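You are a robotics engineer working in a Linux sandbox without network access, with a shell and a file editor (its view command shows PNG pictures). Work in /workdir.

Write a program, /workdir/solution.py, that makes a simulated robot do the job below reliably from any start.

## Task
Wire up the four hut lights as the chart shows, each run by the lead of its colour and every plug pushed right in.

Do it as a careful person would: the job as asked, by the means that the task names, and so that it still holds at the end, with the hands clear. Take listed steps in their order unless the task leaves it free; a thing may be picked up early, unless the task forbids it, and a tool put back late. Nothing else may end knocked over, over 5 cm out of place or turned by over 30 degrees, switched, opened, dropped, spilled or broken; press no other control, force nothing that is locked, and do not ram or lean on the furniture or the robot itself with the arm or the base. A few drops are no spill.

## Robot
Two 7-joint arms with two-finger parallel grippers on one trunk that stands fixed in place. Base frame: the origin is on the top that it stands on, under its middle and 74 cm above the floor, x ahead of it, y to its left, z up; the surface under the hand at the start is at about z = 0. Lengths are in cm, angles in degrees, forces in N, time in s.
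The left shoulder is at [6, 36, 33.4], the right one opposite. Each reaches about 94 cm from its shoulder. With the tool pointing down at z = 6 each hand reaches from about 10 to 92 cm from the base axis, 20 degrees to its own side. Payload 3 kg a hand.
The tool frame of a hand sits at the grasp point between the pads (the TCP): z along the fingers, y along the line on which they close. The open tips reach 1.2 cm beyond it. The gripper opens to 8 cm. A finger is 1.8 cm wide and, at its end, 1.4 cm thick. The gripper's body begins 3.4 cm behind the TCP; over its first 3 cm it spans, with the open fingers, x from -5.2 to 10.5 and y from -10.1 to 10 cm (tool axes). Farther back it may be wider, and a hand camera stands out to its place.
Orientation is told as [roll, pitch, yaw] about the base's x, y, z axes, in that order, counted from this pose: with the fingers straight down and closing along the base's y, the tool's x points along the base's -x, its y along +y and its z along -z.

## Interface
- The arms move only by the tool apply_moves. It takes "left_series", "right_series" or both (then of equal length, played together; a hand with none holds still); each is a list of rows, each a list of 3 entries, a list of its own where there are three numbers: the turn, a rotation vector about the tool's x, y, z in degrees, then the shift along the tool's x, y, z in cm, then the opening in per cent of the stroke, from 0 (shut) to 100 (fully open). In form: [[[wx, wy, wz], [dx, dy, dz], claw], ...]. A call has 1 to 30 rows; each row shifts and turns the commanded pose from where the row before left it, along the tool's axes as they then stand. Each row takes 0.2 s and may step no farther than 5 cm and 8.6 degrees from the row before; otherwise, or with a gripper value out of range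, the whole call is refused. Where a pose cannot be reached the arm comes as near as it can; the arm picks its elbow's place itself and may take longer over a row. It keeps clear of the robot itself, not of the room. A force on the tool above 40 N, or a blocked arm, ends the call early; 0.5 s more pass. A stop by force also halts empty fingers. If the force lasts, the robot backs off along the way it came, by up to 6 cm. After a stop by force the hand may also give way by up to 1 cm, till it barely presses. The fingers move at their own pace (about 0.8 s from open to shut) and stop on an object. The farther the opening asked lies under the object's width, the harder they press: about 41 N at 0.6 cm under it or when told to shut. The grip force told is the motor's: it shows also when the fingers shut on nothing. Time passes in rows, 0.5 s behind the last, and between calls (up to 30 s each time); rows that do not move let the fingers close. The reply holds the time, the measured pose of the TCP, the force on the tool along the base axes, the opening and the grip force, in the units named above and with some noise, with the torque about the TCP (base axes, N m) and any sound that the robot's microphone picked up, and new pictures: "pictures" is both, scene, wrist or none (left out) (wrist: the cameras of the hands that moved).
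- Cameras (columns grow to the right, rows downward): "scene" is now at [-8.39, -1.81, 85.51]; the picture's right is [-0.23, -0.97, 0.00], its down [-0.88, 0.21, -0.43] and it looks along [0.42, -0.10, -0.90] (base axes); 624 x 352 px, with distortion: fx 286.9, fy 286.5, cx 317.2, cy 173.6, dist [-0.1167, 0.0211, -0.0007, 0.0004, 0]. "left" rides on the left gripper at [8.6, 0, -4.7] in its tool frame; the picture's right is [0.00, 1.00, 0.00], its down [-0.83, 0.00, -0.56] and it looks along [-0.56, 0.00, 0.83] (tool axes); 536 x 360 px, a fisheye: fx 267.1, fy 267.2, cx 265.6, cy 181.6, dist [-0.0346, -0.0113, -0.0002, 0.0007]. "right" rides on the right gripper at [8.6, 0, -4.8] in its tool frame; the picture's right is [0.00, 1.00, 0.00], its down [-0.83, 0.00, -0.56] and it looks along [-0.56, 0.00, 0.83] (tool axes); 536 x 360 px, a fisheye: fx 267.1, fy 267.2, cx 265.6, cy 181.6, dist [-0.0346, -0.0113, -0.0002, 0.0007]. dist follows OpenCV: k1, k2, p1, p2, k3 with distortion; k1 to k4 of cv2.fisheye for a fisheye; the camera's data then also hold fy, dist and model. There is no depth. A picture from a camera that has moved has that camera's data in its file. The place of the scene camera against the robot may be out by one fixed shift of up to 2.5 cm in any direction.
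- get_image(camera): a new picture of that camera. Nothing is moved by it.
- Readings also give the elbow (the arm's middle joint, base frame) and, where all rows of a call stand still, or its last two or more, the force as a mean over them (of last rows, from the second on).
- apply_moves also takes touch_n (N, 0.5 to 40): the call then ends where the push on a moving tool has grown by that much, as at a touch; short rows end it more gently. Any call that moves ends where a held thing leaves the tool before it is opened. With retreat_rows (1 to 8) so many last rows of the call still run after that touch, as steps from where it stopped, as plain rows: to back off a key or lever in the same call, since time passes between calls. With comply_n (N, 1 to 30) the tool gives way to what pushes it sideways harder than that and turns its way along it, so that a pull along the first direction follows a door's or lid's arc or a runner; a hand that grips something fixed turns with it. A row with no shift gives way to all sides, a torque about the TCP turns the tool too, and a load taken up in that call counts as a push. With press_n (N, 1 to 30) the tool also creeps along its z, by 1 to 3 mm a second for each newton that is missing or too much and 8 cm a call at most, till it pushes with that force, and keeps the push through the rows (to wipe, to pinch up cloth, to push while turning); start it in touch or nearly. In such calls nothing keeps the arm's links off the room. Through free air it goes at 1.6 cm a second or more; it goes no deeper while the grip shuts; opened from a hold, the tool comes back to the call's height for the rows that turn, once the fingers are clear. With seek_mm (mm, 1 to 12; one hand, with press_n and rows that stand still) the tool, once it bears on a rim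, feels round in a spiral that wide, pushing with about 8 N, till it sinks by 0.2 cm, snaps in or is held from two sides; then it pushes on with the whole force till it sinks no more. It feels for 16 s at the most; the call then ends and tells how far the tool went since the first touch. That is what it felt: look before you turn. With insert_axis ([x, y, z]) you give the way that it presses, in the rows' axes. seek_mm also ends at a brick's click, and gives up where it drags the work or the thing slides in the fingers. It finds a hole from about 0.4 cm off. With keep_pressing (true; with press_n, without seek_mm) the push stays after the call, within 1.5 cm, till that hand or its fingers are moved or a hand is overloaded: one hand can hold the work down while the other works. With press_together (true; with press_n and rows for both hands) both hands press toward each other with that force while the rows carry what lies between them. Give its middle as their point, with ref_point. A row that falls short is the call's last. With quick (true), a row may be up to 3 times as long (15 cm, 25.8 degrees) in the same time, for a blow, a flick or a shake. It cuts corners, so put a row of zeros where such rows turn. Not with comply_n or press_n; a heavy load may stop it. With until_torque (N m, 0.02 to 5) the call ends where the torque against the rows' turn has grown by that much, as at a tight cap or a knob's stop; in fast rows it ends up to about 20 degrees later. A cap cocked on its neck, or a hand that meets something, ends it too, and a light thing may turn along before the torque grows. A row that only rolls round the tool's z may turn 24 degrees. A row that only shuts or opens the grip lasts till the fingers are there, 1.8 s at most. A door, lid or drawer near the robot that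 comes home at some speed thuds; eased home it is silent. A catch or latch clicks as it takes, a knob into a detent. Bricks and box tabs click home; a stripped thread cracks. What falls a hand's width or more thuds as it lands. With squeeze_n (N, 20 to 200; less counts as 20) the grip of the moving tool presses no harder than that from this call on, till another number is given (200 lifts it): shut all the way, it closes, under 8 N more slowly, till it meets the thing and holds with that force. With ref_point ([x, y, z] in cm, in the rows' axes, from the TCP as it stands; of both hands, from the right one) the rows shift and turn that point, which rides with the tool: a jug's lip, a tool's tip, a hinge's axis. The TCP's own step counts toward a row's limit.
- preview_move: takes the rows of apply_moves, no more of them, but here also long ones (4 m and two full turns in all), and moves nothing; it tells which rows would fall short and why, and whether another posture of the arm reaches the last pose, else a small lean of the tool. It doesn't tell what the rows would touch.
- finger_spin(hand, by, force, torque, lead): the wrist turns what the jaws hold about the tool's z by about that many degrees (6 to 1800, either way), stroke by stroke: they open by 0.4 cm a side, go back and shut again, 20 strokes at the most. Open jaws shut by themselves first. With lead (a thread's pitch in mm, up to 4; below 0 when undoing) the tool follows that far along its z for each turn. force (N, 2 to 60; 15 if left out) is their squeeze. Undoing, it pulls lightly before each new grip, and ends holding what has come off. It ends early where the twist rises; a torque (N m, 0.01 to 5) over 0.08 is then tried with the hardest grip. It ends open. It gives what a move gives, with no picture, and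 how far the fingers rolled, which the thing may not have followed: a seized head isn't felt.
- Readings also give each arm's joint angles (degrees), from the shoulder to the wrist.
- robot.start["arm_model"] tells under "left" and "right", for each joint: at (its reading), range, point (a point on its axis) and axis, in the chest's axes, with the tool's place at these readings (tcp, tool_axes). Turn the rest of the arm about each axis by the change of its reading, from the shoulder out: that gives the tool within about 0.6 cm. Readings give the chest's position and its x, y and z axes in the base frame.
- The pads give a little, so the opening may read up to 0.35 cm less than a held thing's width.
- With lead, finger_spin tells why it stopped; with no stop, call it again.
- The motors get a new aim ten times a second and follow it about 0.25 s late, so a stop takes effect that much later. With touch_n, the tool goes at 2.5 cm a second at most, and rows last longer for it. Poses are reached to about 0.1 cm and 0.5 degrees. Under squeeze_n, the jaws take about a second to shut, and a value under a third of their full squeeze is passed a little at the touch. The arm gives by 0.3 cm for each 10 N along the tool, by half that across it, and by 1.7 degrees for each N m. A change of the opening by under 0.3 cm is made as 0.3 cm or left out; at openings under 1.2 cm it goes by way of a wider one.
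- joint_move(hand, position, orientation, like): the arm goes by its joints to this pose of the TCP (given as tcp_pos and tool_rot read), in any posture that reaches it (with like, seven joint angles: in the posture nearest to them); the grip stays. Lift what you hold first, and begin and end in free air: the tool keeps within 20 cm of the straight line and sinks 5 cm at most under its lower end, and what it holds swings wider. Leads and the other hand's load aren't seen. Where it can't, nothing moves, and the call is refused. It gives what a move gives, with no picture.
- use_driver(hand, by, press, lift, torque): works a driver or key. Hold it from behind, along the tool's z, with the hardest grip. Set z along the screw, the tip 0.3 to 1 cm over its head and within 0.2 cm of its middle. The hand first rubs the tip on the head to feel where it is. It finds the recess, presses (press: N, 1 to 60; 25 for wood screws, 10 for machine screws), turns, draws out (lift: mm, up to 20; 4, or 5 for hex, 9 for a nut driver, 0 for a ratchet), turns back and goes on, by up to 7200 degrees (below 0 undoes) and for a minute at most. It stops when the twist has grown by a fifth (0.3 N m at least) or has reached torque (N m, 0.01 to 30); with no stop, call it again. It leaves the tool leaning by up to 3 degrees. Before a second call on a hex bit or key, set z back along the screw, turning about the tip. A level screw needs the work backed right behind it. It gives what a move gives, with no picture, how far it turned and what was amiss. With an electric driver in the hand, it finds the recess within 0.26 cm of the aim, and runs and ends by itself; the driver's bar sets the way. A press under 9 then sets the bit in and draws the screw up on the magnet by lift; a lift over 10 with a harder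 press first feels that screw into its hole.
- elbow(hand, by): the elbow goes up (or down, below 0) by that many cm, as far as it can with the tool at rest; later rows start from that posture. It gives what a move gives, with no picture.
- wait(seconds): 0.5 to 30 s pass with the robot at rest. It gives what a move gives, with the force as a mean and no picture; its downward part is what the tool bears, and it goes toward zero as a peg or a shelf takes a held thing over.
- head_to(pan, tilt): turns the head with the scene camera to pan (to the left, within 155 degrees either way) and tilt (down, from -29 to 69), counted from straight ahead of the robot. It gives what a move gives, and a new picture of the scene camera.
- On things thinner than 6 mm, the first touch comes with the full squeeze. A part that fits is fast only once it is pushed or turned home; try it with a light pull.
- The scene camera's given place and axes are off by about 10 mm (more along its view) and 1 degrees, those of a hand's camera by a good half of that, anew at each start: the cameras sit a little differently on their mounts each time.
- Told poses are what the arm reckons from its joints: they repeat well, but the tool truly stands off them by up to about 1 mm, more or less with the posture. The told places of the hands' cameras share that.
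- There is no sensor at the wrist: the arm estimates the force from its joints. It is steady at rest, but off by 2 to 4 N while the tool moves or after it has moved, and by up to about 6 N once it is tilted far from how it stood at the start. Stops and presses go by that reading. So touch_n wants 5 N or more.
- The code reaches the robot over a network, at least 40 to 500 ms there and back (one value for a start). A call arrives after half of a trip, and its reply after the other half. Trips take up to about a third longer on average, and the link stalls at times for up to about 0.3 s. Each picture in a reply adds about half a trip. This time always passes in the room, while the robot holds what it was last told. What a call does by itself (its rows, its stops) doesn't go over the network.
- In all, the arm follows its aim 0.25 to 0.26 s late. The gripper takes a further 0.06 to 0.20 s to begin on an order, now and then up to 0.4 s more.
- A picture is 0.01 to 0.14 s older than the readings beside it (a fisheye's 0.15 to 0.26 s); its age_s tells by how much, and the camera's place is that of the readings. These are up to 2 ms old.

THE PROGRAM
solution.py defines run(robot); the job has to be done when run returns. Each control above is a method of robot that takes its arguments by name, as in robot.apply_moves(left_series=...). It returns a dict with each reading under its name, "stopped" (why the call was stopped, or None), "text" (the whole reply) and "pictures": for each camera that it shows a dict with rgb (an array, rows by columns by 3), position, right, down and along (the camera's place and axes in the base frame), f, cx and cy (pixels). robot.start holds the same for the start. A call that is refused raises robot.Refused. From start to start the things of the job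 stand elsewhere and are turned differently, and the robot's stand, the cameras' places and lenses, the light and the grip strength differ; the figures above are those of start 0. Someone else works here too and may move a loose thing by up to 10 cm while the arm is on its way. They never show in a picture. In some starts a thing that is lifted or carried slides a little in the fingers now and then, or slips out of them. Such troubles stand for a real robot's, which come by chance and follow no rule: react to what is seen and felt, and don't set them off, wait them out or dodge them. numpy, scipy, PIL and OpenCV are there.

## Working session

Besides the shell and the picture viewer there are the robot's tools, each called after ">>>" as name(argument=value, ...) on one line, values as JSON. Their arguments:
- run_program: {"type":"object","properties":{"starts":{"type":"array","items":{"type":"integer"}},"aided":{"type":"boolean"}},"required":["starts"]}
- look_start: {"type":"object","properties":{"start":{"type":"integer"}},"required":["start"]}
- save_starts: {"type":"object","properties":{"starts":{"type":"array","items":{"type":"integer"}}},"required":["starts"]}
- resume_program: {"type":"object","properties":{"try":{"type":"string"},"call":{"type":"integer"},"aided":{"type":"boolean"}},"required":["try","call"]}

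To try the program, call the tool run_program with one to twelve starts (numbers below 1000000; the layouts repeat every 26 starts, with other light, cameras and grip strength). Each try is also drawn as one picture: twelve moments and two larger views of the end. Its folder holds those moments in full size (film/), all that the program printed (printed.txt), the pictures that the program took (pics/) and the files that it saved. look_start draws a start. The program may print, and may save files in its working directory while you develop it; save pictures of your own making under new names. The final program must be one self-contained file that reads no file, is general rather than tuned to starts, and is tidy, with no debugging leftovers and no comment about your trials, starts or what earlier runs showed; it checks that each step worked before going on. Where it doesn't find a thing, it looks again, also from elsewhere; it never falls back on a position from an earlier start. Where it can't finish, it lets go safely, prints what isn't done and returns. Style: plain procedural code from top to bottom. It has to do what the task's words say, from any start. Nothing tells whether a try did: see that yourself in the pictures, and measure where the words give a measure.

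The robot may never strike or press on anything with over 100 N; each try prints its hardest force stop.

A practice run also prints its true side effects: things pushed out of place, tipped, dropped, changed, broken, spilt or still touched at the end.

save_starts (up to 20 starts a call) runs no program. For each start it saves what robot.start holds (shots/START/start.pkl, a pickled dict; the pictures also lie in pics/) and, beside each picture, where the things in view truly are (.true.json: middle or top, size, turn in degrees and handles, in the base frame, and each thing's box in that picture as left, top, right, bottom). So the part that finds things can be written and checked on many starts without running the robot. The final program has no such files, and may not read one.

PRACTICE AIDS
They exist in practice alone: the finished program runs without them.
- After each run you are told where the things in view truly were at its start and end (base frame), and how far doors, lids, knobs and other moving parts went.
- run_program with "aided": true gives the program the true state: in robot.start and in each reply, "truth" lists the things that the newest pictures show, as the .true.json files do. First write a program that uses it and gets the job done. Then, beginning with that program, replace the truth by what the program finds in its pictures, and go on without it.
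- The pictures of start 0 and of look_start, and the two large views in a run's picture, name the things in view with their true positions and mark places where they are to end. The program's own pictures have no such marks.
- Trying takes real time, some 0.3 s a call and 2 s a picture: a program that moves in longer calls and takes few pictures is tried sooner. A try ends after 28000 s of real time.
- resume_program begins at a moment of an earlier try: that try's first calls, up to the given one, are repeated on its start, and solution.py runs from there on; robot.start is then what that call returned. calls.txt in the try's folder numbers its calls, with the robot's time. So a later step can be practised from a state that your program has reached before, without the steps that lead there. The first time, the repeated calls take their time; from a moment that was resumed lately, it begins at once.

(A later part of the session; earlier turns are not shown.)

```bash
cd /workdir; cat src/p0*.py src/p1*.py src/p2*.py
```

```text
"""Wire up four hut lights: every lead's two plugs go into the sockets that the chart names.

Lengths are in cm, angles in degrees, forces in N, all in the robot's base frame.
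"""
import heapq
import itertools

import cv2
import numpy as np
from scipy import ndimage
from scipy.linalg import block_diag
from scipy.optimize import least_squares
from scipy.sparse.csgraph import dijkstra
from scipy.spatial.distance import cdist
from scipy.spatial.transform import Rotation

HANDS = ("left", "right")
OTHER = {"left": "right", "right": "left"}
UP = np.array([0.0, 0.0, 1.0])

# A plug, measured along its axis from the middle of its barrel.
PLUG_RADIUS, BARREL_HALF, PIN_END, BOOT_END = 0.7, 1.3, 2.2, -2.3
CORD_LENGTH = 48.5

# The row of boxes, measured along its front from the dimmer's middle socket to the left.
SOCKETS = {"red hut": 33.5, "yellow hut": 24.5, "cells": 15.5, "IN": 8.0, "1": 4.0, "2": 0.0, "3": -4.0, "4": -8.0,
           "green hut": -20.0, "blue hut": -30.0}
SOCKET_HEIGHT, SIDE_WALL, ROW_END = 2.6, -45.5, 37.0

# The chart: the two sockets that each lead joins.
WIRING = {"black": ("cells", "IN"), "yellow": ("yellow hut", "1"), "blue": ("blue hut", "2"), "red": ("red hut", "3"),
          "green": ("green hut", "4")}

# What the program knows: filled in by run().
world = {}


class Setback(Exception):
    """A step did not work; the caller may try it in another way."""


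def unit(v):
    return v / np.linalg.norm(v, axis=-1, keepdims=True)


def heading(yaw):
    return np.array([np.cos(np.radians(yaw)), np.sin(np.radians(yaw)), 0.0])


def yaw_of(v):
    return float(np.degrees(np.arctan2(v[1], v[0])))


def wrap(angle):
    return (angle + 180) % 360 - 180


# ---------------------------------------------------------------- arm geometry

TOOL_DOWN = np.diag([-1.0, 1.0, -1.0])
SHOULDER = {"left": np.array([6.0, 36.0, 33.4]), "right": np.array([6.0, -36.0, 33.4])}
JOINT_SIGN = {"left": np.array([-1.0, 1, -1, 1, -1, 1, -1]), "right": np.ones(7)}
MIRROR = {"left": np.array([1.0, -1, 1]), "right": np.ones(3)}
JOINT_MIN = np.array([-164.0, -99, -164, 6, -164, -33, -209])
JOINT_MAX = np.array([164.0, 99, 164, 174, 164, 179, 119])
PARK = {"left": np.array([-25.0, -50, 0, 140, 0, 90, -20]), "right": np.array([0.0, -60, 0, 110, 0, 60, 0])}
UPPER_ARM, FOREARM, WRIST = np.array([[8.25, 0, 31.6], [-8.25, 0, 38.4], [-8.8, 0, 20.7]])

# Balls that wrap the right arm: link, x, y, z in that link's frame, radius. The left arm is its mirror image.
ARM_BALLS = np.array([
    (0, 0, 0, -33, 8.0), (0, 0, 0, -25, 7.0), (0, 0, 0, -16, 6.3), (0, 0, 0, -8, 6.5), (1, 0, -6, 0, 6.5),
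    (1, 0, 6, 0, 6.5), (2, 0, 0, 8, 6.3), (2, 0, 0, 15, 6.3), (2, 0, 0, 22, 6.3), (2, 4, 3, 27, 6.3),
    (3, 0, -5.5, 0, 6.3), (3, 0, 5.5, 0, 6.3), (3, -4, -3, 4, 6.3), (4, 0, 0, -31, 6.2), (4, 0, 0, -26, 6.2),
    (4, 0, 0, -21, 6.2), (4, 0, 6, -17, 4.5), (4, 0, 8, -12, 3.8), (4, 0, 8, -7, 4.0), (4, 0, 8, 0, 5.2),
    (4, 0, 3, 0, 5.2), (5, 0, -1, 0, 5.3), (5, -8.8, 0, -4, 4.8), (5, -8.8, 0, 0, 4.8), (5, -8.8, 0, 6, 4.5),
    (6, 0, 5.5, -13, 3.3), (6, 0, -5.5, -13, 3.3)])
ARM_LINKS = ARM_BALLS[:, 0].astype(int)
FIXED_BALLS, WRIST_BALLS = 6, 17

# Balls that wrap the gripper's body, the block on its front and the camera at its back.
HAND_BALLS = np.array(
    [(x, y, -4.4, 1.0) for x in (-1.2, 1.2) for y in np.linspace(-9.1, 9.1, 13)]
    + [(0, y, z, 2.3) for y in np.linspace(-8, 8, 5) for z in (-6, -9)]
    + [(-4.9, y, z, 0.3) for y in (-1.4, 0, 1.4) for z in (-4.4, -5.8, -7.3)]
    + [(-3.6, 0, -5.8, 1.6), (8.8, 0, -6.0, 1.8), (5, 0, -7.5, 1.0)])


def hand_balls(gap):
    """The gripper's balls with its fingers open by gap."""
    finger = [(x, y, z, 0.1) for x in (-0.8, 0.8) for y in (0.1, 1.3) for z in (1.1, -0.6)] + [(0, 1.7, -2.5, 1.1)]
    both = [(x, side * (y + gap / 2), z, r) for side in (-1, 1) for x, y, z, r in finger]
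    return np.vstack([HAND_BALLS, both])


def tool_axes(yaw, tilt=0.0, roll=0.0):
    """Fingers down, the camera behind them as seen along yaw, the hand leaning back by tilt."""
    return Rotation.from_euler("ZXY", [yaw, roll, -tilt], degrees=True).as_matrix() @ TOOL_DOWN


def turn_about(axis, angles):
    """Rotation matrices about y (axis 1) or z (axis 2); angles in radians."""
    i, j = (axis + 1) % 3, (axis + 2) % 3
    m = np.zeros((len(angles), 3, 3))
    m[:, axis, axis] = 1
    m[:, i, i] = m[:, j, j] = np.cos(angles)
    m[:, j, i] = np.sin(angles)
    m[:, i, j] = -m[:, j, i]
    return m


def link_frames(hand, postures):
    """Axes and origins of the seven links for each posture; the last link is the tool."""
    angles = np.radians(np.atleast_2d(postures) * JOINT_SIGN[hand])
    axes = [turn_about(2, angles[:, 0])]
    for i in range(1, 7):
        axes.append(axes[-1] @ turn_about(1 if i % 2 else 2, angles[:, i]))
    shoulder = np.tile(SHOULDER[hand], (len(angles), 1))
    elbow = shoulder + axes[2] @ UPPER_ARM
    wrist = elbow + axes[3] @ FOREARM
    origins = [shoulder, shoulder, shoulder, elbow, wrist, wrist, wrist + axes[5] @ WRIST]
    return np.stack(axes, 1), np.stack(origins, 1)


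def postures_for(hand, position, axes, step=2.0):
    """All postures that put the tool at this pose, sampled over the last joint."""
    q7 = np.radians(np.arange(JOINT_MIN[6], JOINT_MAX[6], step)) * JOINT_SIGN[hand][6]
    link6 = axes @ turn_about(2, -q7)
    reach = position - link6 @ WRIST - SHOULDER[hand]
    upper, fore = np.linalg.norm(UPPER_ARM), np.linalg.norm(FOREARM)
    cos4 = ((reach ** 2).sum(1) - upper ** 2 - fore ** 2) / (2 * upper * fore)
    q4 = np.arccos(np.clip(cos4, -1, 1)) + np.arctan(UPPER_ARM[0] / UPPER_ARM[2]) - np.arctan(FOREARM[0] / FOREARM[2])
    in4, in6 = turn_about(1, -q4) @ UPPER_ARM + FOREARM, np.einsum("nji,nj->ni", link6, reach)
    sin5 = -in6[:, 1] / in4[:, 0]
    keep = np.tile(np.flatnonzero((abs(cos4) < 1) & (abs(sin5) < 1)), 2)
    q7, link6, q4, in4, in6, q5 = q7[keep], link6[keep], q4[keep], in4[keep], in6[keep], np.arcsin(sin5[keep])
    q5[len(keep) // 2:] = np.pi - q5[len(keep) // 2:]
    q6 = np.arctan2(in4[:, 0] * np.cos(q5), in4[:, 2]) - np.arctan2(in6[:, 0], in6[:, 2])
    m = link6 @ turn_about(1, -q6) @ turn_about(2, -q5) @ turn_about(1, -q4)
    q1, q3 = np.arctan2(m[:, 1, 2], m[:, 0, 2]), np.arctan2(m[:, 2, 1], -m[:, 2, 0])
    q2 = np.arccos(np.clip(m[:, 2, 2], -1, 1))
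    found = np.vstack([np.stack([q1, q2, q3, q4, q5, q6, q7], 1),
                       np.stack([q1 + np.pi, -q2, q3 + np.pi, q4, q5, q6, q7], 1)])
    found = (np.degrees(found) * JOINT_SIGN[hand] - JOINT_MIN) % 360 + JOINT_MIN
    return found[(found <= JOINT_MAX).all(1)]


def arm_balls(hand, postures, gap):
    """Middles (posture, ball, xyz) and radii of the balls of the arm and then of its gripper."""
    axes, origins = link_frames(hand, postures)
    gripper = hand_balls(gap)
    arm = origins[:, ARM_LINKS] + np.einsum("nbij,bj->nbi", axes[:, ARM_LINKS], ARM_BALLS[:, 1:4] * MIRROR[hand])
    tool = origins[:, 6, None] + gripper[:, :3] @ axes[:, 6].transpose(0, 2, 1)
    return np.concatenate([arm, tool], 1), np.concatenate([ARM_BALLS[:, 4], gripper[:, 3]])


# ---------------------------------------------------------------- room to move

# Balls that wrap the trunk: its foot, the plate on that, and the pole that leans back.
TRUNK_BALLS = np.array([(0, 0, 2, 6.5), (4, 0, 9.5, 4.0), (-5, 0, 9.5, 6.0)]
                       + [(-0.17 * (z - 10), 0, z, 3.5) for z in range(10, 90, 5)])
POSTS = np.vstack([TRUNK_BALLS] + [np.c_[SHOULDER[hand] + ARM_BALLS[:3, 1:4], ARM_BALLS[:3, 4]] for hand in HANDS])


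def block(middle, yaw, size):
    """An upright box as an obstacle."""
    return np.array([*middle, yaw, *np.asarray(size) / 2], float)


def box_distance(points, boxes):
    """Distance from each point to the nearest of these boxes; below zero inside."""
    axes = turn_about(2, np.radians(-boxes[:, 3]))
    local = np.float32(axes) @ np.float32(points).reshape(-1, 3).T - np.float32(axes @ boxes[:, :3, None])
    outside = abs(local) - np.float32(boxes[:, 4:, None])
    distances = np.sqrt((np.maximum(outside, 0) ** 2).sum(1)) + np.minimum(outside.max(1), 0)
    return distances.min(0).reshape(points.shape[:-1])


def ball_distance(middles, radii, others, other_radii):
    """For each posture, the least gap between two sets of balls."""
    middles, others = np.float32(middles), np.float32(others)
    square = ((middles ** 2).sum(-1)[..., None, :] + (others ** 2).sum(-1)[..., None]
              - 2 * others @ np.swapaxes(middles, -1, -2))
    return ((np.sqrt(abs(square)) - np.float32(other_radii)[:, None]).min(-2) - radii).min(-1)


def hand_room(position, axes, gap, things=()):
    """How far the gripper at this pose stays off the row, the walls, the robot's fixed parts and these things."""
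    balls = hand_balls(gap)
    middles, radii = position + balls[:, :3] @ axes.T, balls[:, 3]
    return min((box_distance(middles, np.vstack([world["blocks"], *things])) - radii).min(),
               ball_distance(middles, radii, POSTS[:, :3], POSTS[:, 3]) - 1.5)


def clearances(hand, postures, gap, other_posture):
    """For each posture the gaps left: gripper to the room and the table, then the arm's with their margins."""
    postures = np.atleast_2d(postures)
    middles, radii = arm_balls(hand, postures, gap)
    other, other_radii = arm_balls(OTHER[hand], other_posture, 8.0)
    count = len(ARM_BALLS)
    room = box_distance(middles[:, FIXED_BALLS:], world["blocks"]) - radii[FIXED_BALLS:]
    far, far_radii = middles[:, WRIST_BALLS:], radii[WRIST_BALLS:]
    return np.stack([
        room[:, count - FIXED_BALLS:].min(1),
        (middles[:, count:, 2] - radii[count:]).min(1),
        room[:, :count - FIXED_BALLS].min(1) - 2.0,
        ball_distance(middles, radii, TRUNK_BALLS[:, :3], TRUNK_BALLS[:, 3]) - 2.5,
        ball_distance(far, far_radii, middles[:, :FIXED_BALLS + 2], radii[:FIXED_BALLS + 2]) - 3.0,
        ball_distance(middles[:, FIXED_BALLS:], radii[FIXED_BALLS:], other[0], other_radii) - 4.0,
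        (np.minimum(postures - JOINT_MIN, JOINT_MAX - postures).min(1) - 1.5) / 2.5,
        np.linalg.norm(postures[:, None] - world["refused"][hand], axis=-1).min(1) / 5 - 4], 1)


def good_postures(hand, poses, gap):
    """Postures at the first pose that also serve the later ones, each with a cost that grows near obstacles."""
    start = last = postures_for(hand, *poses[0])
    cost = np.zeros(len(start))
    for k, pose in enumerate(poses):
        if k and len(start):
            there = postures_for(hand, *pose)
            if not len(there):
                return start[:0], cost[:0]
            apart = np.linalg.norm(last[:, None] - there, axis=-1)
            keep = apart.min(1) < 25 + 6 * np.linalg.norm(pose[0] - poses[k - 1][0])
            start, cost, last = start[keep], cost[keep], there[apart.argmin(1)[keep]]
        if not len(start):
            break
        gaps = clearances(hand, last, gap, PARK[OTHER[hand]])[:, 2:]
        keep = gaps.min(1) > 0
        start, cost, last = start[keep], np.maximum(cost, np.exp(-gaps / 2).sum(1))[keep], last[keep]
    return start, cost + np.maximum(abs(start[:, 2]) - 50, 0) / 80 + np.maximum(15 - start[:, 5], 0) / 40


def off_line(points, corners):
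    """How far each point lies from the line through these corners."""
    legs, offsets = np.diff(corners, axis=0), points[:, None] - corners[:-1]
    shares = np.clip((offsets * legs).sum(-1) / ((legs ** 2).sum(-1) + 1e-6), 0, 1)
    return np.linalg.norm(offsets - shares[..., None] * legs, axis=-1).min(1)


def bend_path(path, shortfall):
    """Bend a path between its ends, so that it is short and lacks no room."""
    count, path, pull = len(path) - 2, path.copy(), 0.02
    chain = pull * np.kron(2 * np.eye(count) - np.eye(count, k=1) - np.eye(count, k=-1), np.eye(7))
    for _ in range(18):
        nudged = path[1:-1] + np.vstack([np.zeros(7), np.eye(7) * 0.2])[:, None]
        tries = 2 * np.maximum(shortfall(nudged.reshape(-1, 7)), 0).reshape(8, count, -1)
        if tries[0].max() < 1.0:
            break
        slope = ((tries[1:] - tries[0]) / 0.2).transpose(1, 0, 2)
        normal = block_diag(*(slope @ slope.transpose(0, 2, 1) + 0.01 * np.eye(7))) + chain
        downhill = (slope @ tries[0][..., None])[..., 0] - pull * np.diff(path, 2, axis=0)
        step = np.linalg.solve(normal, downhill.ravel()).reshape(count, 7)
        path[1:-1] = np.clip(path[1:-1] - step / max(1, abs(step).max() / 12), JOINT_MIN + 1, JOINT_MAX - 1)
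    return path


def corner_cuts(path, allowed):
    """The postures of a path at which the arm has to change its course; None where even a step isn't allowed."""
    route, i = [], 0
    while i < len(path) - 1:
        j = i
        while j < len(path) - 1 and allowed(np.linspace(path[i], path[j + 1], int(abs(path[j + 1] - path[i]).max() / 3) + 3)):
            j += 1
        if j == i:
            return None
        route.append(path[j])
        i = j
    return route


def lacking(hand, ends, gap, other_posture, height):
    """A measure of how far postures fall short of room to travel in; near an end that has little, less is asked."""
    def room(postures):
        return clearances(hand, postures, gap, other_posture) - [2.0, height, 2.0, 1.5, 1.0, 3.0, 0, 0]

    def lack(postures, spare, rise):
        away = np.linalg.norm(postures[:, None] - ends, axis=-1)
        return np.minimum((at_ends - 0.3 + rise * away[..., None]).min(1), spare) - room(postures)

    at_ends = room(ends)
    return lack


def tool_places(hand, postures):
    return link_frames(hand, postures)[1][:, 6]


def plan_path(hand, corners, gap, other_posture):
    """The postures to pass on a clear way from the first corner to the last, or None."""
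    def allowed(postures):
        tool = tool_places(hand, postures)
        return (off_line(tool, tool[[0, -1]]).max() < 12 and tool[:, 2].min() > min(tool[0, 2], tool[-1, 2]) - 3
                and lack(postures, 0.0, 0.02).max() < 0)

    lack = lacking(hand, corners[[0, -1]], gap, other_posture, 7.0)
    along = np.r_[0, np.cumsum(abs(np.diff(corners, axis=0)).max(1) + 1e-6)]
    span = np.linalg.norm(np.diff(tool_places(hand, corners[[0, -1]]), axis=0))
    shares = np.linspace(0, along[-1], int(max(along[-1] / 12, span / 4)) + 3)
    path = np.stack([np.interp(shares, along, corners[:, j]) for j in range(7)], 1)
    for _ in range(2):
        path = bend_path(path, lambda postures: lack(postures, 1.5, 0.1))
        route = corner_cuts(path, allowed)
        if route or lack(path, 0.0, 0.02).max() > 0:
            return route
        path = (np.repeat(path, 2, axis=0)[1:] + np.repeat(path, 2, axis=0)[:-1]) / 2
    return None


def raised(hand, posture):
    """A posture near this one with the hand turned as it is, but well above the table and before the row."""
    axes, origins = link_frames(hand, posture)
    behind, along = row_coordinates(origins[0, 6])
    aim = on_row(min(behind, -9), along, np.clip(origins[0, 6, 2], 22, 40))

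    def misses(other):
        turned, moved = link_frames(hand, other)
        return np.r_[moved[0, 6] - aim, 6 * (turned - axes)[0, 6].ravel(), 0.04 * (other - posture)]

    low, high = JOINT_MIN + 6, JOINT_MAX - 6
    return least_squares(misses, np.clip(posture, low, high), bounds=(low - 1, high + 1), max_nfev=8).x


def plan_travel(hand, start, goals, costs, gap, other_posture, effort=8):
    """A route for the empty hand to one of the goal postures, the cheapest and nearest first; None if there is none."""
    picks = []
    for i in np.argsort(costs + np.linalg.norm(goals - start, axis=1) / 250):
        if len(picks) < 4 and all(abs(goals[i] - goal).max() > 25 for goal in picks):
            picks.append(goals[i])
    chance = np.random.default_rng(0)
    for attempt in range(effort):
        for goal in picks:
            corners = np.linspace(start, goal, 4)
            if attempt % 2:
                corners[1:3] = [raised(hand, start), raised(hand, goal)]
            corners[1:3] += attempt // 2 / 5 * chance.normal(0, 1, 7) * [30, 15, 30, 15, 50, 40, 50]
            route = plan_path(hand, np.clip(corners, JOINT_MIN, JOINT_MAX), gap, other_posture)
            if route:
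                return route
    return None


def carrying_room(hand, postures):
    """The clearances that are to spare while a lead is carried."""
    gaps = clearances(hand, postures.reshape(-1, 7), 1.4, PARK[OTHER[hand]]) - [2.2, 4.0, 1.5, 1.0, 0.3, 2.0, 0, 0]
    return gaps.reshape(*postures.shape[:-1], -1)


def carrying_postures(hand, point, side, axes, leash):
    """Postures with the hand near this point of a track and about so turned, and what their straying costs."""
    anchor, length, held_end, _ = leash
    postures, costs = [np.zeros((0, 7))], [np.zeros(0)]
    outward = unit((point - SHOULDER[hand]) * [1, 1, 0])
    leans = Rotation.from_rotvec([tuck * np.cross(UP, outward) + roll * outward
                                  for tuck in (0, 15, 30, -15) for roll in (0, -18, 18)], degrees=True).as_matrix()
    for aside, height, lean in itertools.product((0, -4, 4), (7, 11, 15), leans):
        place = point + aside * side + height * UP
        behind, along = row_coordinates(place)
        if behind < max(along - ROW_END - 4, 0) - 4 and np.linalg.norm(place + lean @ axes @ held_end - anchor) < length:
            postures.append(postures_for(hand, place, lean @ axes, 8.0))
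            costs.append(np.full(len(postures[-1]), abs(aside) / 20 + abs(height - 10) / 40 + 1 - lean[2, 2]))
    return np.vstack(postures), np.concatenate(costs)


def plan_carry(hand, starts, goals, leash):
    """The cheapest postures that lead from one of the starts to one of the goals along a track, low over the table."""
    ends = np.array([postures[costs.argmin()] for postures, costs in (starts, goals)])
    axes, (first, last) = link_frames(hand, ends)[0][:, 6], tool_places(hand, ends)
    corners = np.array([first, *(point for point in leash[3] if (point - first)[1] * (last - point)[1] > 0), last]) * [1, 1, 0]
    lengths = np.r_[0, np.cumsum(np.linalg.norm(np.diff(corners, axis=0), axis=1) + 1e-6)]
    turn = Rotation.from_matrix(axes[1] @ axes[0].T)
    shares = np.linspace(0, 1, int(max(lengths[-1] / 7, turn.magnitude() / 0.3)) + 3)
    points = np.stack([np.interp(shares * lengths[-1], lengths, corners[:, j]) for j in range(3)], 1)
    sides = unit(np.cross(UP, np.gradient(points, axis=0) + 1e-6))
    paths, totals = starts[0][:, None], starts[1]
    for k in range(1, len(shares)):
        postures, costs = goals
        if k < len(shares) - 1:
            postures, costs = carrying_postures(hand, points[k], sides[k], (turn ** shares[k]).as_matrix() @ axes[0], leash)
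        steps = cdist(paths[:, -1], postures)
        sums = totals[:, None] + np.where(steps < 55, (steps / 60) ** 2, np.inf)
        costs = costs + sums.min(0)
        best = [i for i in np.argsort(costs)[:400] if costs[i] < np.inf]
        if not best:
            return None
        paths = np.hstack([paths[sums.argmin(0)[best]], postures[best, None]])
        before, between, after = carrying_room(hand, np.linspace(paths[:, -2], paths[:, -1], 3))
        keep = (between > np.minimum(np.minimum(before, after), 0) - 0.5).all(1) & ((after > 0).all(1) | (k == len(shares) - 1))
        paths, totals = paths[keep], (costs[best] + 0.2 * np.exp(-abs(after) / 1.5).sum(1))[keep]
        if not keep.any():
            return None
    return paths[totals.argmin()]


def carrying_route(hand, path):
    """The path of a carried lead, with only those stops that keep it on its track and clear of things."""
    def allowed(postures):
        room = carrying_room(hand, postures)
        return (np.ptp(cdist(postures[[0, -1]], path).argmin(1)) < 2
                or ((room > np.minimum(room[[0, -1]].min(0), 0) - 0.3).all()
                    and off_line(tool_places(hand, postures), tool_places(hand, path)).max() < 3))

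    return corner_cuts(path, allowed)


# ---------------------------------------------------------------- moving

STILL = (np.zeros(3), np.zeros(3))


def note(reply):
    """Keep the readings of a reply."""
    if "left_tcp_pos" in reply:
        world["reading"] = reply
    return reply


def reading(hand, name):
    return np.array(world["reading"][f"{hand}_{name}"], float)


def joints(hand):
    return reading(hand, "joint angles")


def finger_gap(hand):
    return float(reading(hand, "finger_gap"))


def tool_pose(hand):
    axes = Rotation.from_euler("xyz", reading(hand, "tool_rot"), degrees=True).as_matrix() @ TOOL_DOWN
    return reading(hand, "tcp_pos"), axes


def play(robot, hand, rows, **options):
    """Play rows of (turn, shift) with the opening that this hand was last given."""
    series = [[[float(v) for v in turn], [float(v) for v in shift], world["opening"][hand]] for turn, shift in rows]
    reply = note(robot.apply_moves(**{f"{hand}_series": series}, **options))
    if reply["stopped"]: dbg("stop", hand, reply["stopped"][:150])
    return reply


def set_fingers(robot, hand, gap):
    if world["opening"][hand] != gap / 0.08:
        world["opening"][hand] = gap / 0.08
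        play(robot, hand, [STILL])


def glide(robot, hand, position, axes=None, step=2.0, **options):
    """Move the tool in a straight line; tells how far from its aim it ended."""
    start, now = tool_pose(hand)
    turn = Rotation.from_matrix(now.T @ (now if axes is None else axes)).as_rotvec(degrees=True)
    count = int(min(30, max(np.linalg.norm(position - start) / step, np.linalg.norm(turn) / 6) + 1))
    rows = []
    for _ in range(count):
        rows.append((turn / count, now.T @ (position - start) / count))
        now = now @ Rotation.from_rotvec(turn / count, degrees=True).as_matrix()
    play(robot, hand, rows, **options)
    return np.linalg.norm(tool_pose(hand)[0] - position)


def is_at(hand, posture):
    """Whether the elbow and the tool stand as in this posture."""
    return abs(np.diff(link_frames(hand, [posture, joints(hand)])[1], axis=0)).max() < 4


def follow(robot, hand, route):
    """Take the arm through the postures of a route, in shorter moves where one is refused; ends where it can't go on."""
    route = list(route)
    while route:
        axes, origins = link_frames(hand, route[0])
        angles = Rotation.from_matrix(axes[0, 6] @ TOOL_DOWN).as_euler("xyz", degrees=True)
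        try:
            reply = note(robot.joint_move(hand=hand, position=origins[0, 6].tolist(), orientation=angles.tolist(),
                                          like=route[0].tolist()))
        except robot.Refused:
            dbg("refused", hand, joints(hand).round(), route[0].round(), clearances(hand, np.linspace(joints(hand), route[0], 9), 2, joints(OTHER[hand])).min(0)[:7].round(1))
            if np.linalg.norm(route[0] - joints(hand)) > 30:
                route.insert(0, (route[0] + joints(hand)) / 2)
                continue
            world["refused"][hand] = np.vstack([world["refused"][hand], route[0]])
            world["socket postures"].clear()
            return
        if reply["stopped"]:
            dbg("follow stopped", hand, route[0].round(), joints(hand), reply["stopped"])
            raise Setback(f"the {hand} arm was stopped on its way")
        if abs(joints(hand) - route.pop(0)).max() > 15:
            dbg("follow off", hand, joints(hand), len(route))
            return


def travel(robot, hand, goals, costs, leash=None):
    """Take the arm through free air to one of the goal postures."""
    for _ in range(5):
        if leash:
            path = plan_carry(hand, (joints(hand)[None], np.zeros(1)), (goals, costs), leash)
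            route = None if path is None else carrying_route(hand, path)
        else:
            route = plan_travel(hand, joints(hand), goals, costs, finger_gap(hand), joints(OTHER[hand]))
        if not route:
            dbg("no route", hand, joints(hand), len(goals), goals[:1].round(), joints(OTHER[hand]))
            break
        follow(robot, hand, route)
        if is_at(hand, route[-1]) and np.linalg.norm(tool_pose(hand)[0] - link_frames(hand, route[-1])[1][0, 6]) < 0.8:
            return
        costs = costs + 0.5 * (abs(goals - route[-1]).max(1) < 25)
    raise Setback(f"the {hand} arm found no way")


def park(robot, hand):
    if not is_at(hand, PARK[hand]):
        travel(robot, hand, PARK[hand][None], np.zeros(1))


def call_up(robot, hand):
    """Make this the working hand; the other one gets out of its way."""
    park(robot, OTHER[hand])
    world["hands"] = hand, OTHER[hand]
```

```bash
cd /workdir; cat src/p3*.py src/p4*.py src/p5*.py
```

```text
# ---------------------------------------------------------------- cameras

CAMERA_PLACE, CAMERA_SLANT = np.array([8.6, 0.0, -4.75]), 34.3
HUES = {"red": 0.0, "yellow": 48.0, "green": 140.0, "blue": 215.0}


def camera_view(picture, error=np.zeros(6)):
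    """A picture with its camera shifted and turned by the error of its mount."""
    axes = np.array([picture["right"], picture["down"], picture["along"]], float)
    return dict(picture, place=picture["position"] + error[:3] @ axes,
                axes=Rotation.from_rotvec(error[3:], degrees=True).as_matrix() @ axes)


def take_view(robot, hand):
    """A new picture; the arm rests a moment first, as a picture is older than the pose told with it."""
    note(robot.wait(seconds=0.5))
    picture = note(robot.get_image(camera=hand))["pictures"][hand]
    return camera_view(dict(picture, tool=(*tool_pose(hand), finger_gap(hand))), world["mount"][hand])


def lens(view, off_axis):
    """How far from the picture's middle, in focal lengths, a ray at this angle (radians) lands."""
    k = view["dist"]
    if view["model"] == "fisheye":
        return off_axis * np.polyval([k[3], k[2], k[1], k[0], 1], off_axis ** 2)
    slope = np.tan(np.minimum(off_axis, 1.2))
    return slope * np.polyval([k[4], k[1], k[0], 1], slope ** 2)


def to_pixels(view, points):
    local = (points - view["place"]) @ view["axes"].T
    across = np.hypot(local[..., 0], local[..., 1]) + 1e-9
    scale = lens(view, np.minimum(np.arctan2(across, local[..., 2]), 1.6)) / across
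    return local[..., :2] * scale[..., None] * [view["f"], view["fy"]] + [view["cx"], view["cy"]]


def to_rays(view, pixels):
    flat = (pixels - np.array([view["cx"], view["cy"]])) / [view["f"], view["fy"]]
    radius = np.linalg.norm(flat, axis=-1, keepdims=True) + 1e-9
    angles = np.linspace(0, 1.5, 600)
    angle = np.interp(radius, lens(view, angles), angles)
    return np.concatenate([flat / radius * np.sin(angle), np.cos(angle)], -1) @ view["axes"]


def sample(view, points, image=None, outside=0):
    """What the picture (or an image made from it) shows at a grid of points."""
    pixels = to_pixels(view, points).astype(np.float32)
    return cv2.remap(view["rgb"] if image is None else image, pixels[..., 0], pixels[..., 1], cv2.INTER_LINEAR,
                     borderValue=outside)


def level_grid(xs, ys, z):
    return np.stack(np.broadcast_arrays(xs[:, None], ys, z), -1)


def looking_pose(target, yaw, slant, distance):
    """The tool pose from which the hand's camera looks at target along yaw, slant degrees off straight down."""
    axes = tool_axes(yaw, slant - CAMERA_SLANT)
    sight = heading(yaw) * np.sin(np.radians(slant)) - UP * np.cos(np.radians(slant))
    return target - distance * sight - axes @ CAMERA_PLACE, axes


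def look_at(robot, hand, target, yaw, slant, distance, leeway=1.0):
    """Take a picture of target from about this direction, wherever the arm is at ease."""
    goals, costs = [], []
    for turn, tip, farther in ((0, 0, 0), (12, 0, 0), (-12, 0, 0), (0, -12, 2), (25, -6, 2), (-25, -6, 2),
                               (0, -20, 5), (45, -10, 3), (-45, -10, 3)):
        pose = looking_pose(target, yaw + turn * leeway, slant + tip * (slant > 15), distance + farther)
        if hand_room(*pose, finger_gap(hand)) > 3:
            postures, cost = good_postures(hand, [pose], finger_gap(hand))
            goals.append(postures)
            costs.append(cost + abs(turn) / 100 + abs(tip) / 60)
            if len(cost) and cost.min() < 0.2:
                break
    if not goals:
        raise Setback("no room to look")
    travel(robot, hand, np.vstack(goals), np.concatenate(costs))
    return take_view(robot, hand)


def mount_error(views):
    """The shift and turn of a hand's camera that make rays to the same features in several views meet."""
    sift, found = cv2.SIFT_create(1500, contrastThreshold=0.02, enable_precise_upscale=True), []
    for view in views:
        grey = cv2.resize(cv2.cvtColor(view["rgb"], cv2.COLOR_RGB2GRAY), None, fx=2, fy=2, interpolation=cv2.INTER_CUBIC)
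        points, looks = sift.detectAndCompute(grey, None)
        pixels = np.array([point.pt for point in points]) / 2 - 0.25
        found.append((to_rays(dict(view, axes=np.eye(3)), pixels), looks))
    pairs = []
    for i in range(len(views)):
        for j in range(i):
            for best, second in cv2.BFMatcher().knnMatch(found[i][1], found[j][1], k=2):
                one, two = found[i][0][best.queryIdx], found[j][0][best.trainIdx]
                if best.distance < 0.72 * second.distance and np.linalg.norm(one - two) > 0.012:
                    pairs.append((i, j, *one, *two))
    pairs = np.array(pairs).reshape(-1, 8)

    def misses(error, pairs):
        cameras = [camera_view(view, error) for view in views]
        places, axes = np.array([c["place"] for c in cameras]), np.array([c["axes"] for c in cameras])
        i, j = pairs[:, :2].astype(int).T
        one, two = np.einsum("ni,nij->nj", pairs[:, 2:5], axes[i]), np.einsum("ni,nij->nj", pairs[:, 5:], axes[j])
        across = np.cross(one, places[j] - places[i]), np.cross(two, places[j] - places[i])
        pixels = views[0]["f"] * (across[0] * two).sum(1) / np.sqrt((across[0] ** 2 + across[1] ** 2).sum(1) + 1e-9)
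        return np.r_[pixels, 0.5 * error]

    error = np.zeros(6)
    for limit, scale in ((14, 3.0), (5, 1.0), (2, 0.4)):
        near = pairs[abs(misses(error, pairs)[:-6]) < limit]
        error = least_squares(misses, error, loss="cauchy", f_scale=scale, args=(near,)).x
    dbg("mount", error.round(2), len(near), np.median(abs(misses(error, near))).round(2))
    return error if (abs(misses(error, near)) < 0.8).sum() > 80 and abs(error).max() < 3 else None


# ---------------------------------------------------------------- the row of boxes

def on_row(behind, along, z=0.0):
    """A point given from the foot of the dimmer's front: behind that front, along the row to the left, and up."""
    origin, yaw = world["row"]
    return origin + behind * heading(yaw) + along * heading(yaw + 90) + z * UP


def row_coordinates(points):
    origin, yaw = world["row"]
    return (points - origin) @ heading(yaw), (points - origin) @ heading(yaw + 90)


def at_socket(name, before=0.0):
    return on_row(-before, SOCKETS[name], SOCKET_HEIGHT)


def set_row(origin, yaw, doubt):
    """Place the row, and with it the chart behind it, the shelf above that and the walls."""
    def box(front, back, along, width, low, high):
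        size = np.array([back - front, width, high - low]) + 2 * doubt
        return block(on_row((front + back) / 2, along, (low + high) / 2), yaw, size)

    world["row"] = origin, yaw
    huts = [along for name, along in SOCKETS.items() if name.endswith("hut")]
    world["boxes"] = np.array([box(0, 6.5, 0, 20, -4, 5.4), box(0, 6.5, SOCKETS["cells"], 6.4, -4, 4)]
                              + [box(0, 6.5, along, 6.4, -4, 4) for along in huts]
                              + [box(0.3, 6.3, along, 7.2, 4, 11.4) for along in huts])
    room = [box(8.5, 99, ROW_END - 50, 100, -50, 13), box(12, 99, ROW_END - 50, 100, -50, 27),
            box(6, 99, 0, 400, 60, 200), box(32, 99, 0, 400, -50, 200), box(-200, 99, SIDE_WALL - 50, 100, -50, 200)]
    world["blocks"] = np.vstack([world["boxes"], room])


def spot_row(view):
    """Place the row roughly, by the huts' roofs in a picture of the scene camera; tells whether all four showed."""
    xs, ys = np.arange(15, 70, 0.4), np.arange(-75, 55, 0.4)
    top = sample(view, level_grid(xs, ys, 9.0)).astype(np.float32)
    white = np.median(top[top.any(-1)], axis=0)
    hue, strength, bright = cv2.split(cv2.cvtColor(top / white, cv2.COLOR_RGB2HSV))
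    roofs = []
    for wanted in HUES.values():
        roof = (abs(wrap(hue - wanted)) < 25) & (strength > 0.4) & (bright > 0.1)
        share = cv2.GaussianBlur(np.float32(roof), (0, 0), 6)
        i, j = np.unravel_index(share.argmax(), share.shape)
        roofs.append((xs[i], ys[j], 0.0))
    origin, yaw, misses = lay_row([SOCKETS[f"{colour} hut"] for colour in HUES], np.array(roofs))
    if misses.max() < 2.5:
        set_row(origin - 3.3 * heading(yaw), yaw, 2.0)
    return misses.max() < 2.5


def lay_row(alongs, places, weights=None):
    """Origin and yaw of the row that has these points at these distances along it, and how far each is off."""
    alongs = np.array(alongs)
    yaw = yaw_of(np.polyfit(alongs, places, 1, w=weights)[0]) - 90
    origins = (places - alongs[:, None] * heading(yaw + 90)) * [1, 1, 0]
    origin = np.average(origins, axis=0, weights=weights)
    return origin, yaw, np.linalg.norm(origins - origin, axis=1)


def socket_strength(view, places):
    """How much the picture at each place differs from a small upright ring around it."""
    tones = np.log(view["rgb"].astype(np.float32) + 12)

    def around(radius, count):
        return np.array([sample(view, places + radius * np.array([0, np.cos(a), np.sin(a)]), tones, (np.nan,) * 3)
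                         for a in np.arange(count) * 2 * np.pi / count])

    steps = around(0.65, 8) - around(0.15, 4).mean(0)
    return np.nan_to_num(np.sort((steps * unit(steps.mean(0) + 1e-6)).sum(-1), axis=0)[1])


def find_sockets(views):
    """Place the row exactly, by its sockets in several views; tells whether they showed."""
    step, (origin, yaw), alongs = 0.06, world["row"], np.array(list(SOCKETS.values()))
    xs, ys = origin[0] + np.arange(-6, 6, step), origin[1] + np.arange(-37, 41, step)
    grid = level_grid(xs, ys, SOCKET_HEIGHT)
    weights = np.array([(np.maximum((grid - v["place"])[..., 0], 1) / ((grid - v["place"]) ** 2).sum(-1)) ** 4
                        for v in views])
    strength = (np.array([socket_strength(view, grid) for view in views]) * weights).sum(0) / weights.sum(0)
    strength = cv2.GaussianBlur(np.float32(strength), (0, 0), 1.5)
    wide = np.sqrt(ndimage.maximum_filter(np.maximum(strength, 0), 5))
    best = 0, None
    for turn in np.arange(-4, 4, 0.2):
        cells = np.int32((origin + alongs[:, None] * heading(yaw + turn + 90) - grid[0, 0])[:, :2] / step)
        shifts = np.mgrid[-75:76:2, -90:91:2].reshape(2, -1).T
        tries = np.clip(cells + shifts[:, None], 6, np.array(wide.shape) - 7)
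        score = wide[tries[..., 0], tries[..., 1]].sum(1)
        best = max(best, (score.max(), tries[score.argmax()]), key=lambda pair: pair[0])
    places, peaks = [], []
    for i, j in best[1]:
        patch = strength[i - 6:i + 7, j - 6:j + 7]
        crest = np.maximum(patch - 0.6 * patch.max(), 0) + 1e-9
        places.append(np.average(grid[i - 6:i + 7, j - 6:j + 7].reshape(-1, 3), axis=0, weights=crest.ravel()))
        peaks.append(np.clip(patch.max(), 0.01, 0.5))
    origin, yaw, misses = lay_row(alongs, np.array(places), np.array(peaks))
    dbg("row", origin.round(2), round(yaw, 2), np.round(peaks, 2), misses.round(2))
    found = ((np.array(peaks) > 0.15) & (misses < 0.3)).sum() >= 6
    if found:
        set_row(origin, yaw, 0.0)
    return found


# ---------------------------------------------------------------- seeing the leads

BARE, UNSEEN, CELL = 0, 255, 0.125
MARK = {colour: number + 1 for number, colour in enumerate([*HUES, "black"])}
FAN = np.array([heading(angle)[:2] for angle in range(0, 360, 6)])


def hidden_pixels(view):
    """Where the picture shows the boxes, the robot's own parts or the rim of the lens."""
    hidden = np.zeros(view["rgb"].shape[:2], np.uint8)
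    hidden[cv2.dilate(np.uint8(cv2.blur(view["rgb"], (5, 5)).max(-1) < 8), np.ones((15, 15))) > 0] = 1
    lattice = np.mgrid[-1:1:2j, -1:1:5j, -1:1:2j].reshape(3, -1).T
    for box in world["boxes"]:
        corners = box[:3] + (lattice * (box[4:] + 0.25)) @ Rotation.from_euler("z", -box[3], degrees=True).as_matrix()
        corners[:, 2] = np.maximum(corners[:, 2], 0)
        if ((corners - view["place"]) @ view["axes"][2]).min() > 0:
            cv2.fillConvexPoly(hidden, cv2.convexHull(np.int32(to_pixels(view, corners))), 1)
    position, axes, gap = view["tool"]
    fingers = hand_balls(gap)[len(HAND_BALLS):]
    parts = np.vstack([np.c_[position + fingers[:, :3] @ axes.T, fingers[:, 3] + 0.45], POSTS + [0, 0, 0, 0.5]])
    for part in parts[(parts[:, :3] - view["place"]) @ view["axes"][2] > parts[:, 3]]:
        sight = unit(part[:3] - view["place"])
        across = unit(np.cross(sight, view["axes"][0] + view["axes"][1]))
        rim = part[:3] + part[3] * FAN @ [across, np.cross(sight, across)]
        cv2.fillConvexPoly(hidden, np.int32(to_pixels(view, rim)), 1)
    return hidden > 0


def mark_colours(view):
    """The view with a mark for each pixel: bare table, the colour of a lead, or unseen."""
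    def blur(image, spread):
        return cv2.GaussianBlur(np.float32(image), (0, 0), spread)

    hidden, rgb = hidden_pixels(view), blur(view["rgb"], 0.5)
    rays = to_rays(view, np.stack(np.meshgrid(np.arange(rgb.shape[1]), np.arange(rgb.shape[0])), -1))
    behind, along = row_coordinates(view["place"] + rays * view["place"][2] / np.maximum(-rays[..., 2:], 0.02))
    hidden |= (behind > np.where(along > ROW_END + 2, 16, 7)) | (along < SIDE_WALL + 1)
    pixels_per_cm = view["f"] / max(view["place"][2], 13)
    span = 2 * int(1.3 * pixels_per_cm) + 1
    filled = np.where(hidden[..., None], np.median(view["rgb"][~hidden], axis=0), view["rgb"])
    table = np.float32(cv2.medianBlur(np.uint8(filled), 2 * span + 1)) + 1
    for _ in range(2):
        loss = 1 - rgb / table
        bare = ~hidden & (cv2.dilate(np.uint8((loss.max(-1) > 0.4) | (np.ptp(loss, axis=-1) > 0.14)), np.ones((5, 5))) == 0)
        weight = blur(bare, 0.7 * pixels_per_cm)[..., None] + 0.02
        table = (blur(rgb * bare[..., None], 0.7 * pixels_per_cm) + 0.02 * table) / weight
    loss = (1 - rgb / table) * ~hidden[..., None]
    deepest = cv2.dilate(blur(loss.max(-1), 0.5), np.ones((7, 7)))
    white = np.median(table[~hidden & (table.max(-1) <= np.percentile(table.max(-1)[~hidden], 20))], axis=0)
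    unclipped = np.where(table > 245, white * (table / white).max(-1, keepdims=True), table)
    tint = blur(np.where(loss > 0.04, 1 - rgb / unclipped, loss), 1.3)
    hue = cv2.cvtColor(1 - tint, cv2.COLOR_RGB2HSV)[..., 0]
    marks = np.argmin([abs(wrap(hue - wanted)) for wanted in HUES.values()], axis=0) + 1
    light = rgb.mean(-1) * ~hidden
    around = cv2.morphologyEx(light, cv2.MORPH_CLOSE, cv2.getStructuringElement(cv2.MORPH_ELLIPSE, (span, span)))
    grey = np.ptp(tint, axis=-1) < 0.21 * tint.max(-1)
    marks[grey] = np.where((deepest > 0.45) & (light < 0.7 * around), MARK["black"], BARE)[grey]
    marks[loss.max(-1) < np.clip(0.6 * deepest, 0.24, 0.48)] = BARE
    return dict(view, marks=np.uint8(np.where(hidden, UNSEEN, marks)))


def barrel_outline(view, middle, axis):
    """Pixels all round the outline of a plug's barrel."""
    side = unit(np.cross(axis, UP))
    ring = middle + PLUG_RADIUS * FAN[::2] @ [side, np.cross(side, axis)]
    centre = to_pixels(view, middle)
    rims = to_pixels(view, np.vstack([ring + BARREL_HALF * axis, ring - BARREL_HALF * axis])) - centre
    return centre + FAN * ((rims @ FAN.T).max(0) / np.maximum(FAN @ FAN.T, 1e-3)).min(1)[:, None]


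def fit_plug(views, colour, middle, yaw, freedom):
    """Shift and turn a plug till its outline fits the views: its middle, its yaw and the share of outline that fits."""
    fields = []
    for view in views:
        own, scale = view["marks"] == MARK[colour], np.linalg.norm(middle - view["place"]) / view["f"]
        outside = cv2.distanceTransform(np.uint8(~own & (view["marks"] != UNSEEN)), cv2.DIST_L2, 5)
        inside = cv2.distanceTransform(np.uint8(own), cv2.DIST_L2, 5)
        fields.append(cv2.GaussianBlur(outside - inside, (0, 0), 0.8) * scale)

    def outlines(change):
        change = change * freedom
        return [barrel_outline(view, middle + change[:3], heading(yaw + change[3]))[:, ::-1].T for view in views]

    def misses(change):
        gaps = [ndimage.map_coordinates(field, outline, order=1, mode="nearest")
                for field, outline in zip(fields, outlines(change))]
        return np.r_[np.concatenate(gaps), 0.08 * change]

    change = np.zeros(4)
    for scale in (0.3, 0.1):
        change = least_squares(lambda x: misses(x - 1), change + 1, loss="cauchy", f_scale=scale, diff_step=0.02,
                               max_nfev=25).x - 1
    seen = ndimage.map_coordinates(views[-1]["marks"], outlines(change)[-1], order=0, cval=UNSEEN) != UNSEEN
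    fitting = (abs(misses(change)[-4 - len(FAN):-4]) < 0.2) & seen
    change = change * freedom
    return middle + change[:3], wrap(yaw + change[3]), fitting.sum() / max(seen.sum(), len(FAN) / 3)


def marks_in(view, points):
    return ndimage.map_coordinates(view["marks"], to_pixels(view, points)[:, ::-1].T, order=0, cval=UNSEEN)


def on_map(table, values, points, outside):
    cells = np.atleast_2d(points - table["grid"][0, 0])[:, :2].T / CELL
    return ndimage.map_coordinates(values, cells, order=0, cval=outside).reshape(points.shape[:-1])


def marks_on(table, points):
    return on_map(table, table["marks"], points, UNSEEN)


def foreign(marks, colour):
    return (marks != BARE) & (marks != UNSEEN) & (marks != MARK[colour])


def patch(middle, yaw, along, across):
    """Points that fill a level rectangle, given by its ranges along yaw and across it."""
    steps = [np.linspace(low, high, int((high - low) / 0.15) + 1) for low, high in (along, across)]
    return middle + (steps[0][:, None, None] * heading(yaw) + steps[1][:, None] * heading(yaw + 90)).reshape(-1, 3)


def best_view(views, middle):
    """The view that shows a place from nearest, with least of it hidden."""
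    around = patch(middle, 0, (-2, 2), (-2, 2))
    return min(views, key=lambda v: np.linalg.norm(v["place"] - middle) + 40 * (marks_in(v, around) == UNSEEN).mean())


def without_seated(view):
    """The view with the plugs that sit in sockets blanked out."""
    marks = view["marks"].copy()
    for name in world["seated"]:
        for before in (BARREL_HALF, BARREL_HALF + 0.8):
            outline = np.int32(barrel_outline(view, at_socket(name, before), heading(world["row"][1])))
            cv2.fillPoly(marks, [outline], UNSEEN)
            cv2.polylines(marks, [outline], True, UNSEEN, 3)
    return dict(view, marks=marks)


def map_table(views):
    """The table from above, each place as the nearest view shows it, and the loose plugs on it."""
    views = [without_seated(view) for view in views]
    origin = world["row"][0]
    grid = level_grid(np.arange(3, origin[0] + 14, CELL), origin[1] + np.arange(SIDE_WALL, 78, CELL), 0.3)
    marks, nearest = np.full(grid.shape[:2], UNSEEN, np.uint8), np.full(grid.shape[:2], 52.0)
    for view in views:
        pixels = to_pixels(view, grid).astype(np.float32)
        shown = cv2.remap(view["marks"], pixels[..., 0], pixels[..., 1], cv2.INTER_NEAREST, borderValue=UNSEEN)
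        distance = np.linalg.norm(grid - view["place"], axis=-1)
        better = (shown != UNSEEN) & (distance < nearest)
        marks[better], nearest[better] = shown[better], distance[better]
    crowding = {colour: cv2.GaussianBlur(np.float32(foreign(marks, colour)), (0, 0), 1.5 / CELL) for colour in MARK}
    table = {"grid": grid, "marks": marks, "crowding": crowding, "views": views}
    table["plugs"] = [plug for colour in MARK for plug in find_plugs(table, colour)]
    return table


def plug_near(view, colour, middle):
    """The plug that best fits a blob in a view: its boot and cord tell which way its pin points."""
    def share(yaw, along, across):
        return (marks_in(view, patch(middle, yaw, along, across)) == MARK[colour]).mean()

    yaw = max(range(0, 180, 10), key=lambda yaw: share(yaw, (-2.1, 2.1), (-0.45, 0.45)))
    middle, yaw, fit = fit_plug([view], colour, middle, yaw, [1, 1, 0, 30])
    tails = [share(yaw + turn, (-3.4, -1.9), (-0.6, 0.6)) for turn in (0, 180)]
    barrel = marks_in(view, patch(middle, yaw, (-1.1, 1.1), (-0.5, 0.5)))
    return {"colour": colour, "middle": middle, "yaw": wrap(yaw + 180 * np.argmax(tails)), "view": view,
            "fit": fit * (barrel != BARE).mean() * (barrel != UNSEEN).mean(), "tail": min(np.ptp(tails), 0.25),
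            "covered": foreign(barrel, colour).mean()}


def find_plugs(table, colour):
    """The loose plugs of one lead: blobs much thicker than a cord."""
    thick = cv2.GaussianBlur(np.float32(table["marks"] == MARK[colour]), (0, 0), 0.4 / CELL)
    found, plugs = [], []
    while thick.max() > 0.65 and len(found) < 8:
        cell = np.unravel_index(thick.argmax(), thick.shape)
        blob = np.linalg.norm(table["grid"] - table["grid"][cell], axis=-1) < 1.8
        middle = table["grid"][blob & (thick > 0.6)].mean(0) * [1, 1, 0] + PLUG_RADIUS * UP
        thick[blob] = 0
        found.append(plug_near(best_view(table["views"], middle), colour, middle))
    for plug in sorted(found, key=lambda plug: -plug["fit"] - plug["tail"]):
        if plug["fit"] > 0.5 and all(box_distance(plug["middle"], plug_block(other)[None]) > 0.5 for other in plugs):
            plugs.append(plug)
    return plugs[:2 - len(seated_ends(colour))]


def plug_block(plug):
    return block(plug["middle"] - 0.2 * heading(plug["yaw"]), plug["yaw"], [4.0, 1.3, 1.4])


def seated_ends(colour):
    return [name for name in WIRING[colour] if name in world["seated"]]


def trace_cord(table, colour, ends):
    """Points on a lead's cord, the cord's direction at each, and the length of cord from each end to each point."""
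    pixels = table["grid"][table["marks"] == MARK[colour]] * [1, 1, 0]
    points, yaws = [end * [1, 1, 0] for end in ends], [0.0] * len(ends)
    for i in np.unique(np.round(pixels / 1.2), axis=0, return_index=True)[1]:
        near = pixels[np.linalg.norm(pixels - pixels[i], axis=1) < 1.0]
        if len(near) > 20:
            spread, axes = np.linalg.eigh(np.cov(near[:, :2].T))
            if spread[1] > 6 * spread[0]:
                points.append(near.mean(0))
                yaws.append(yaw_of(axes[:, 1]))
    points = np.array(points)
    hops = np.linalg.norm(points[:, None] - points, axis=-1) + 1e-3
    lengths = dijkstra(hops + 0.1 * np.maximum(hops - 2.5, 0) ** 2, indices=range(len(ends)))
    return points[len(ends):], np.array(yaws[len(ends):]), lengths[:, len(ends):]
```

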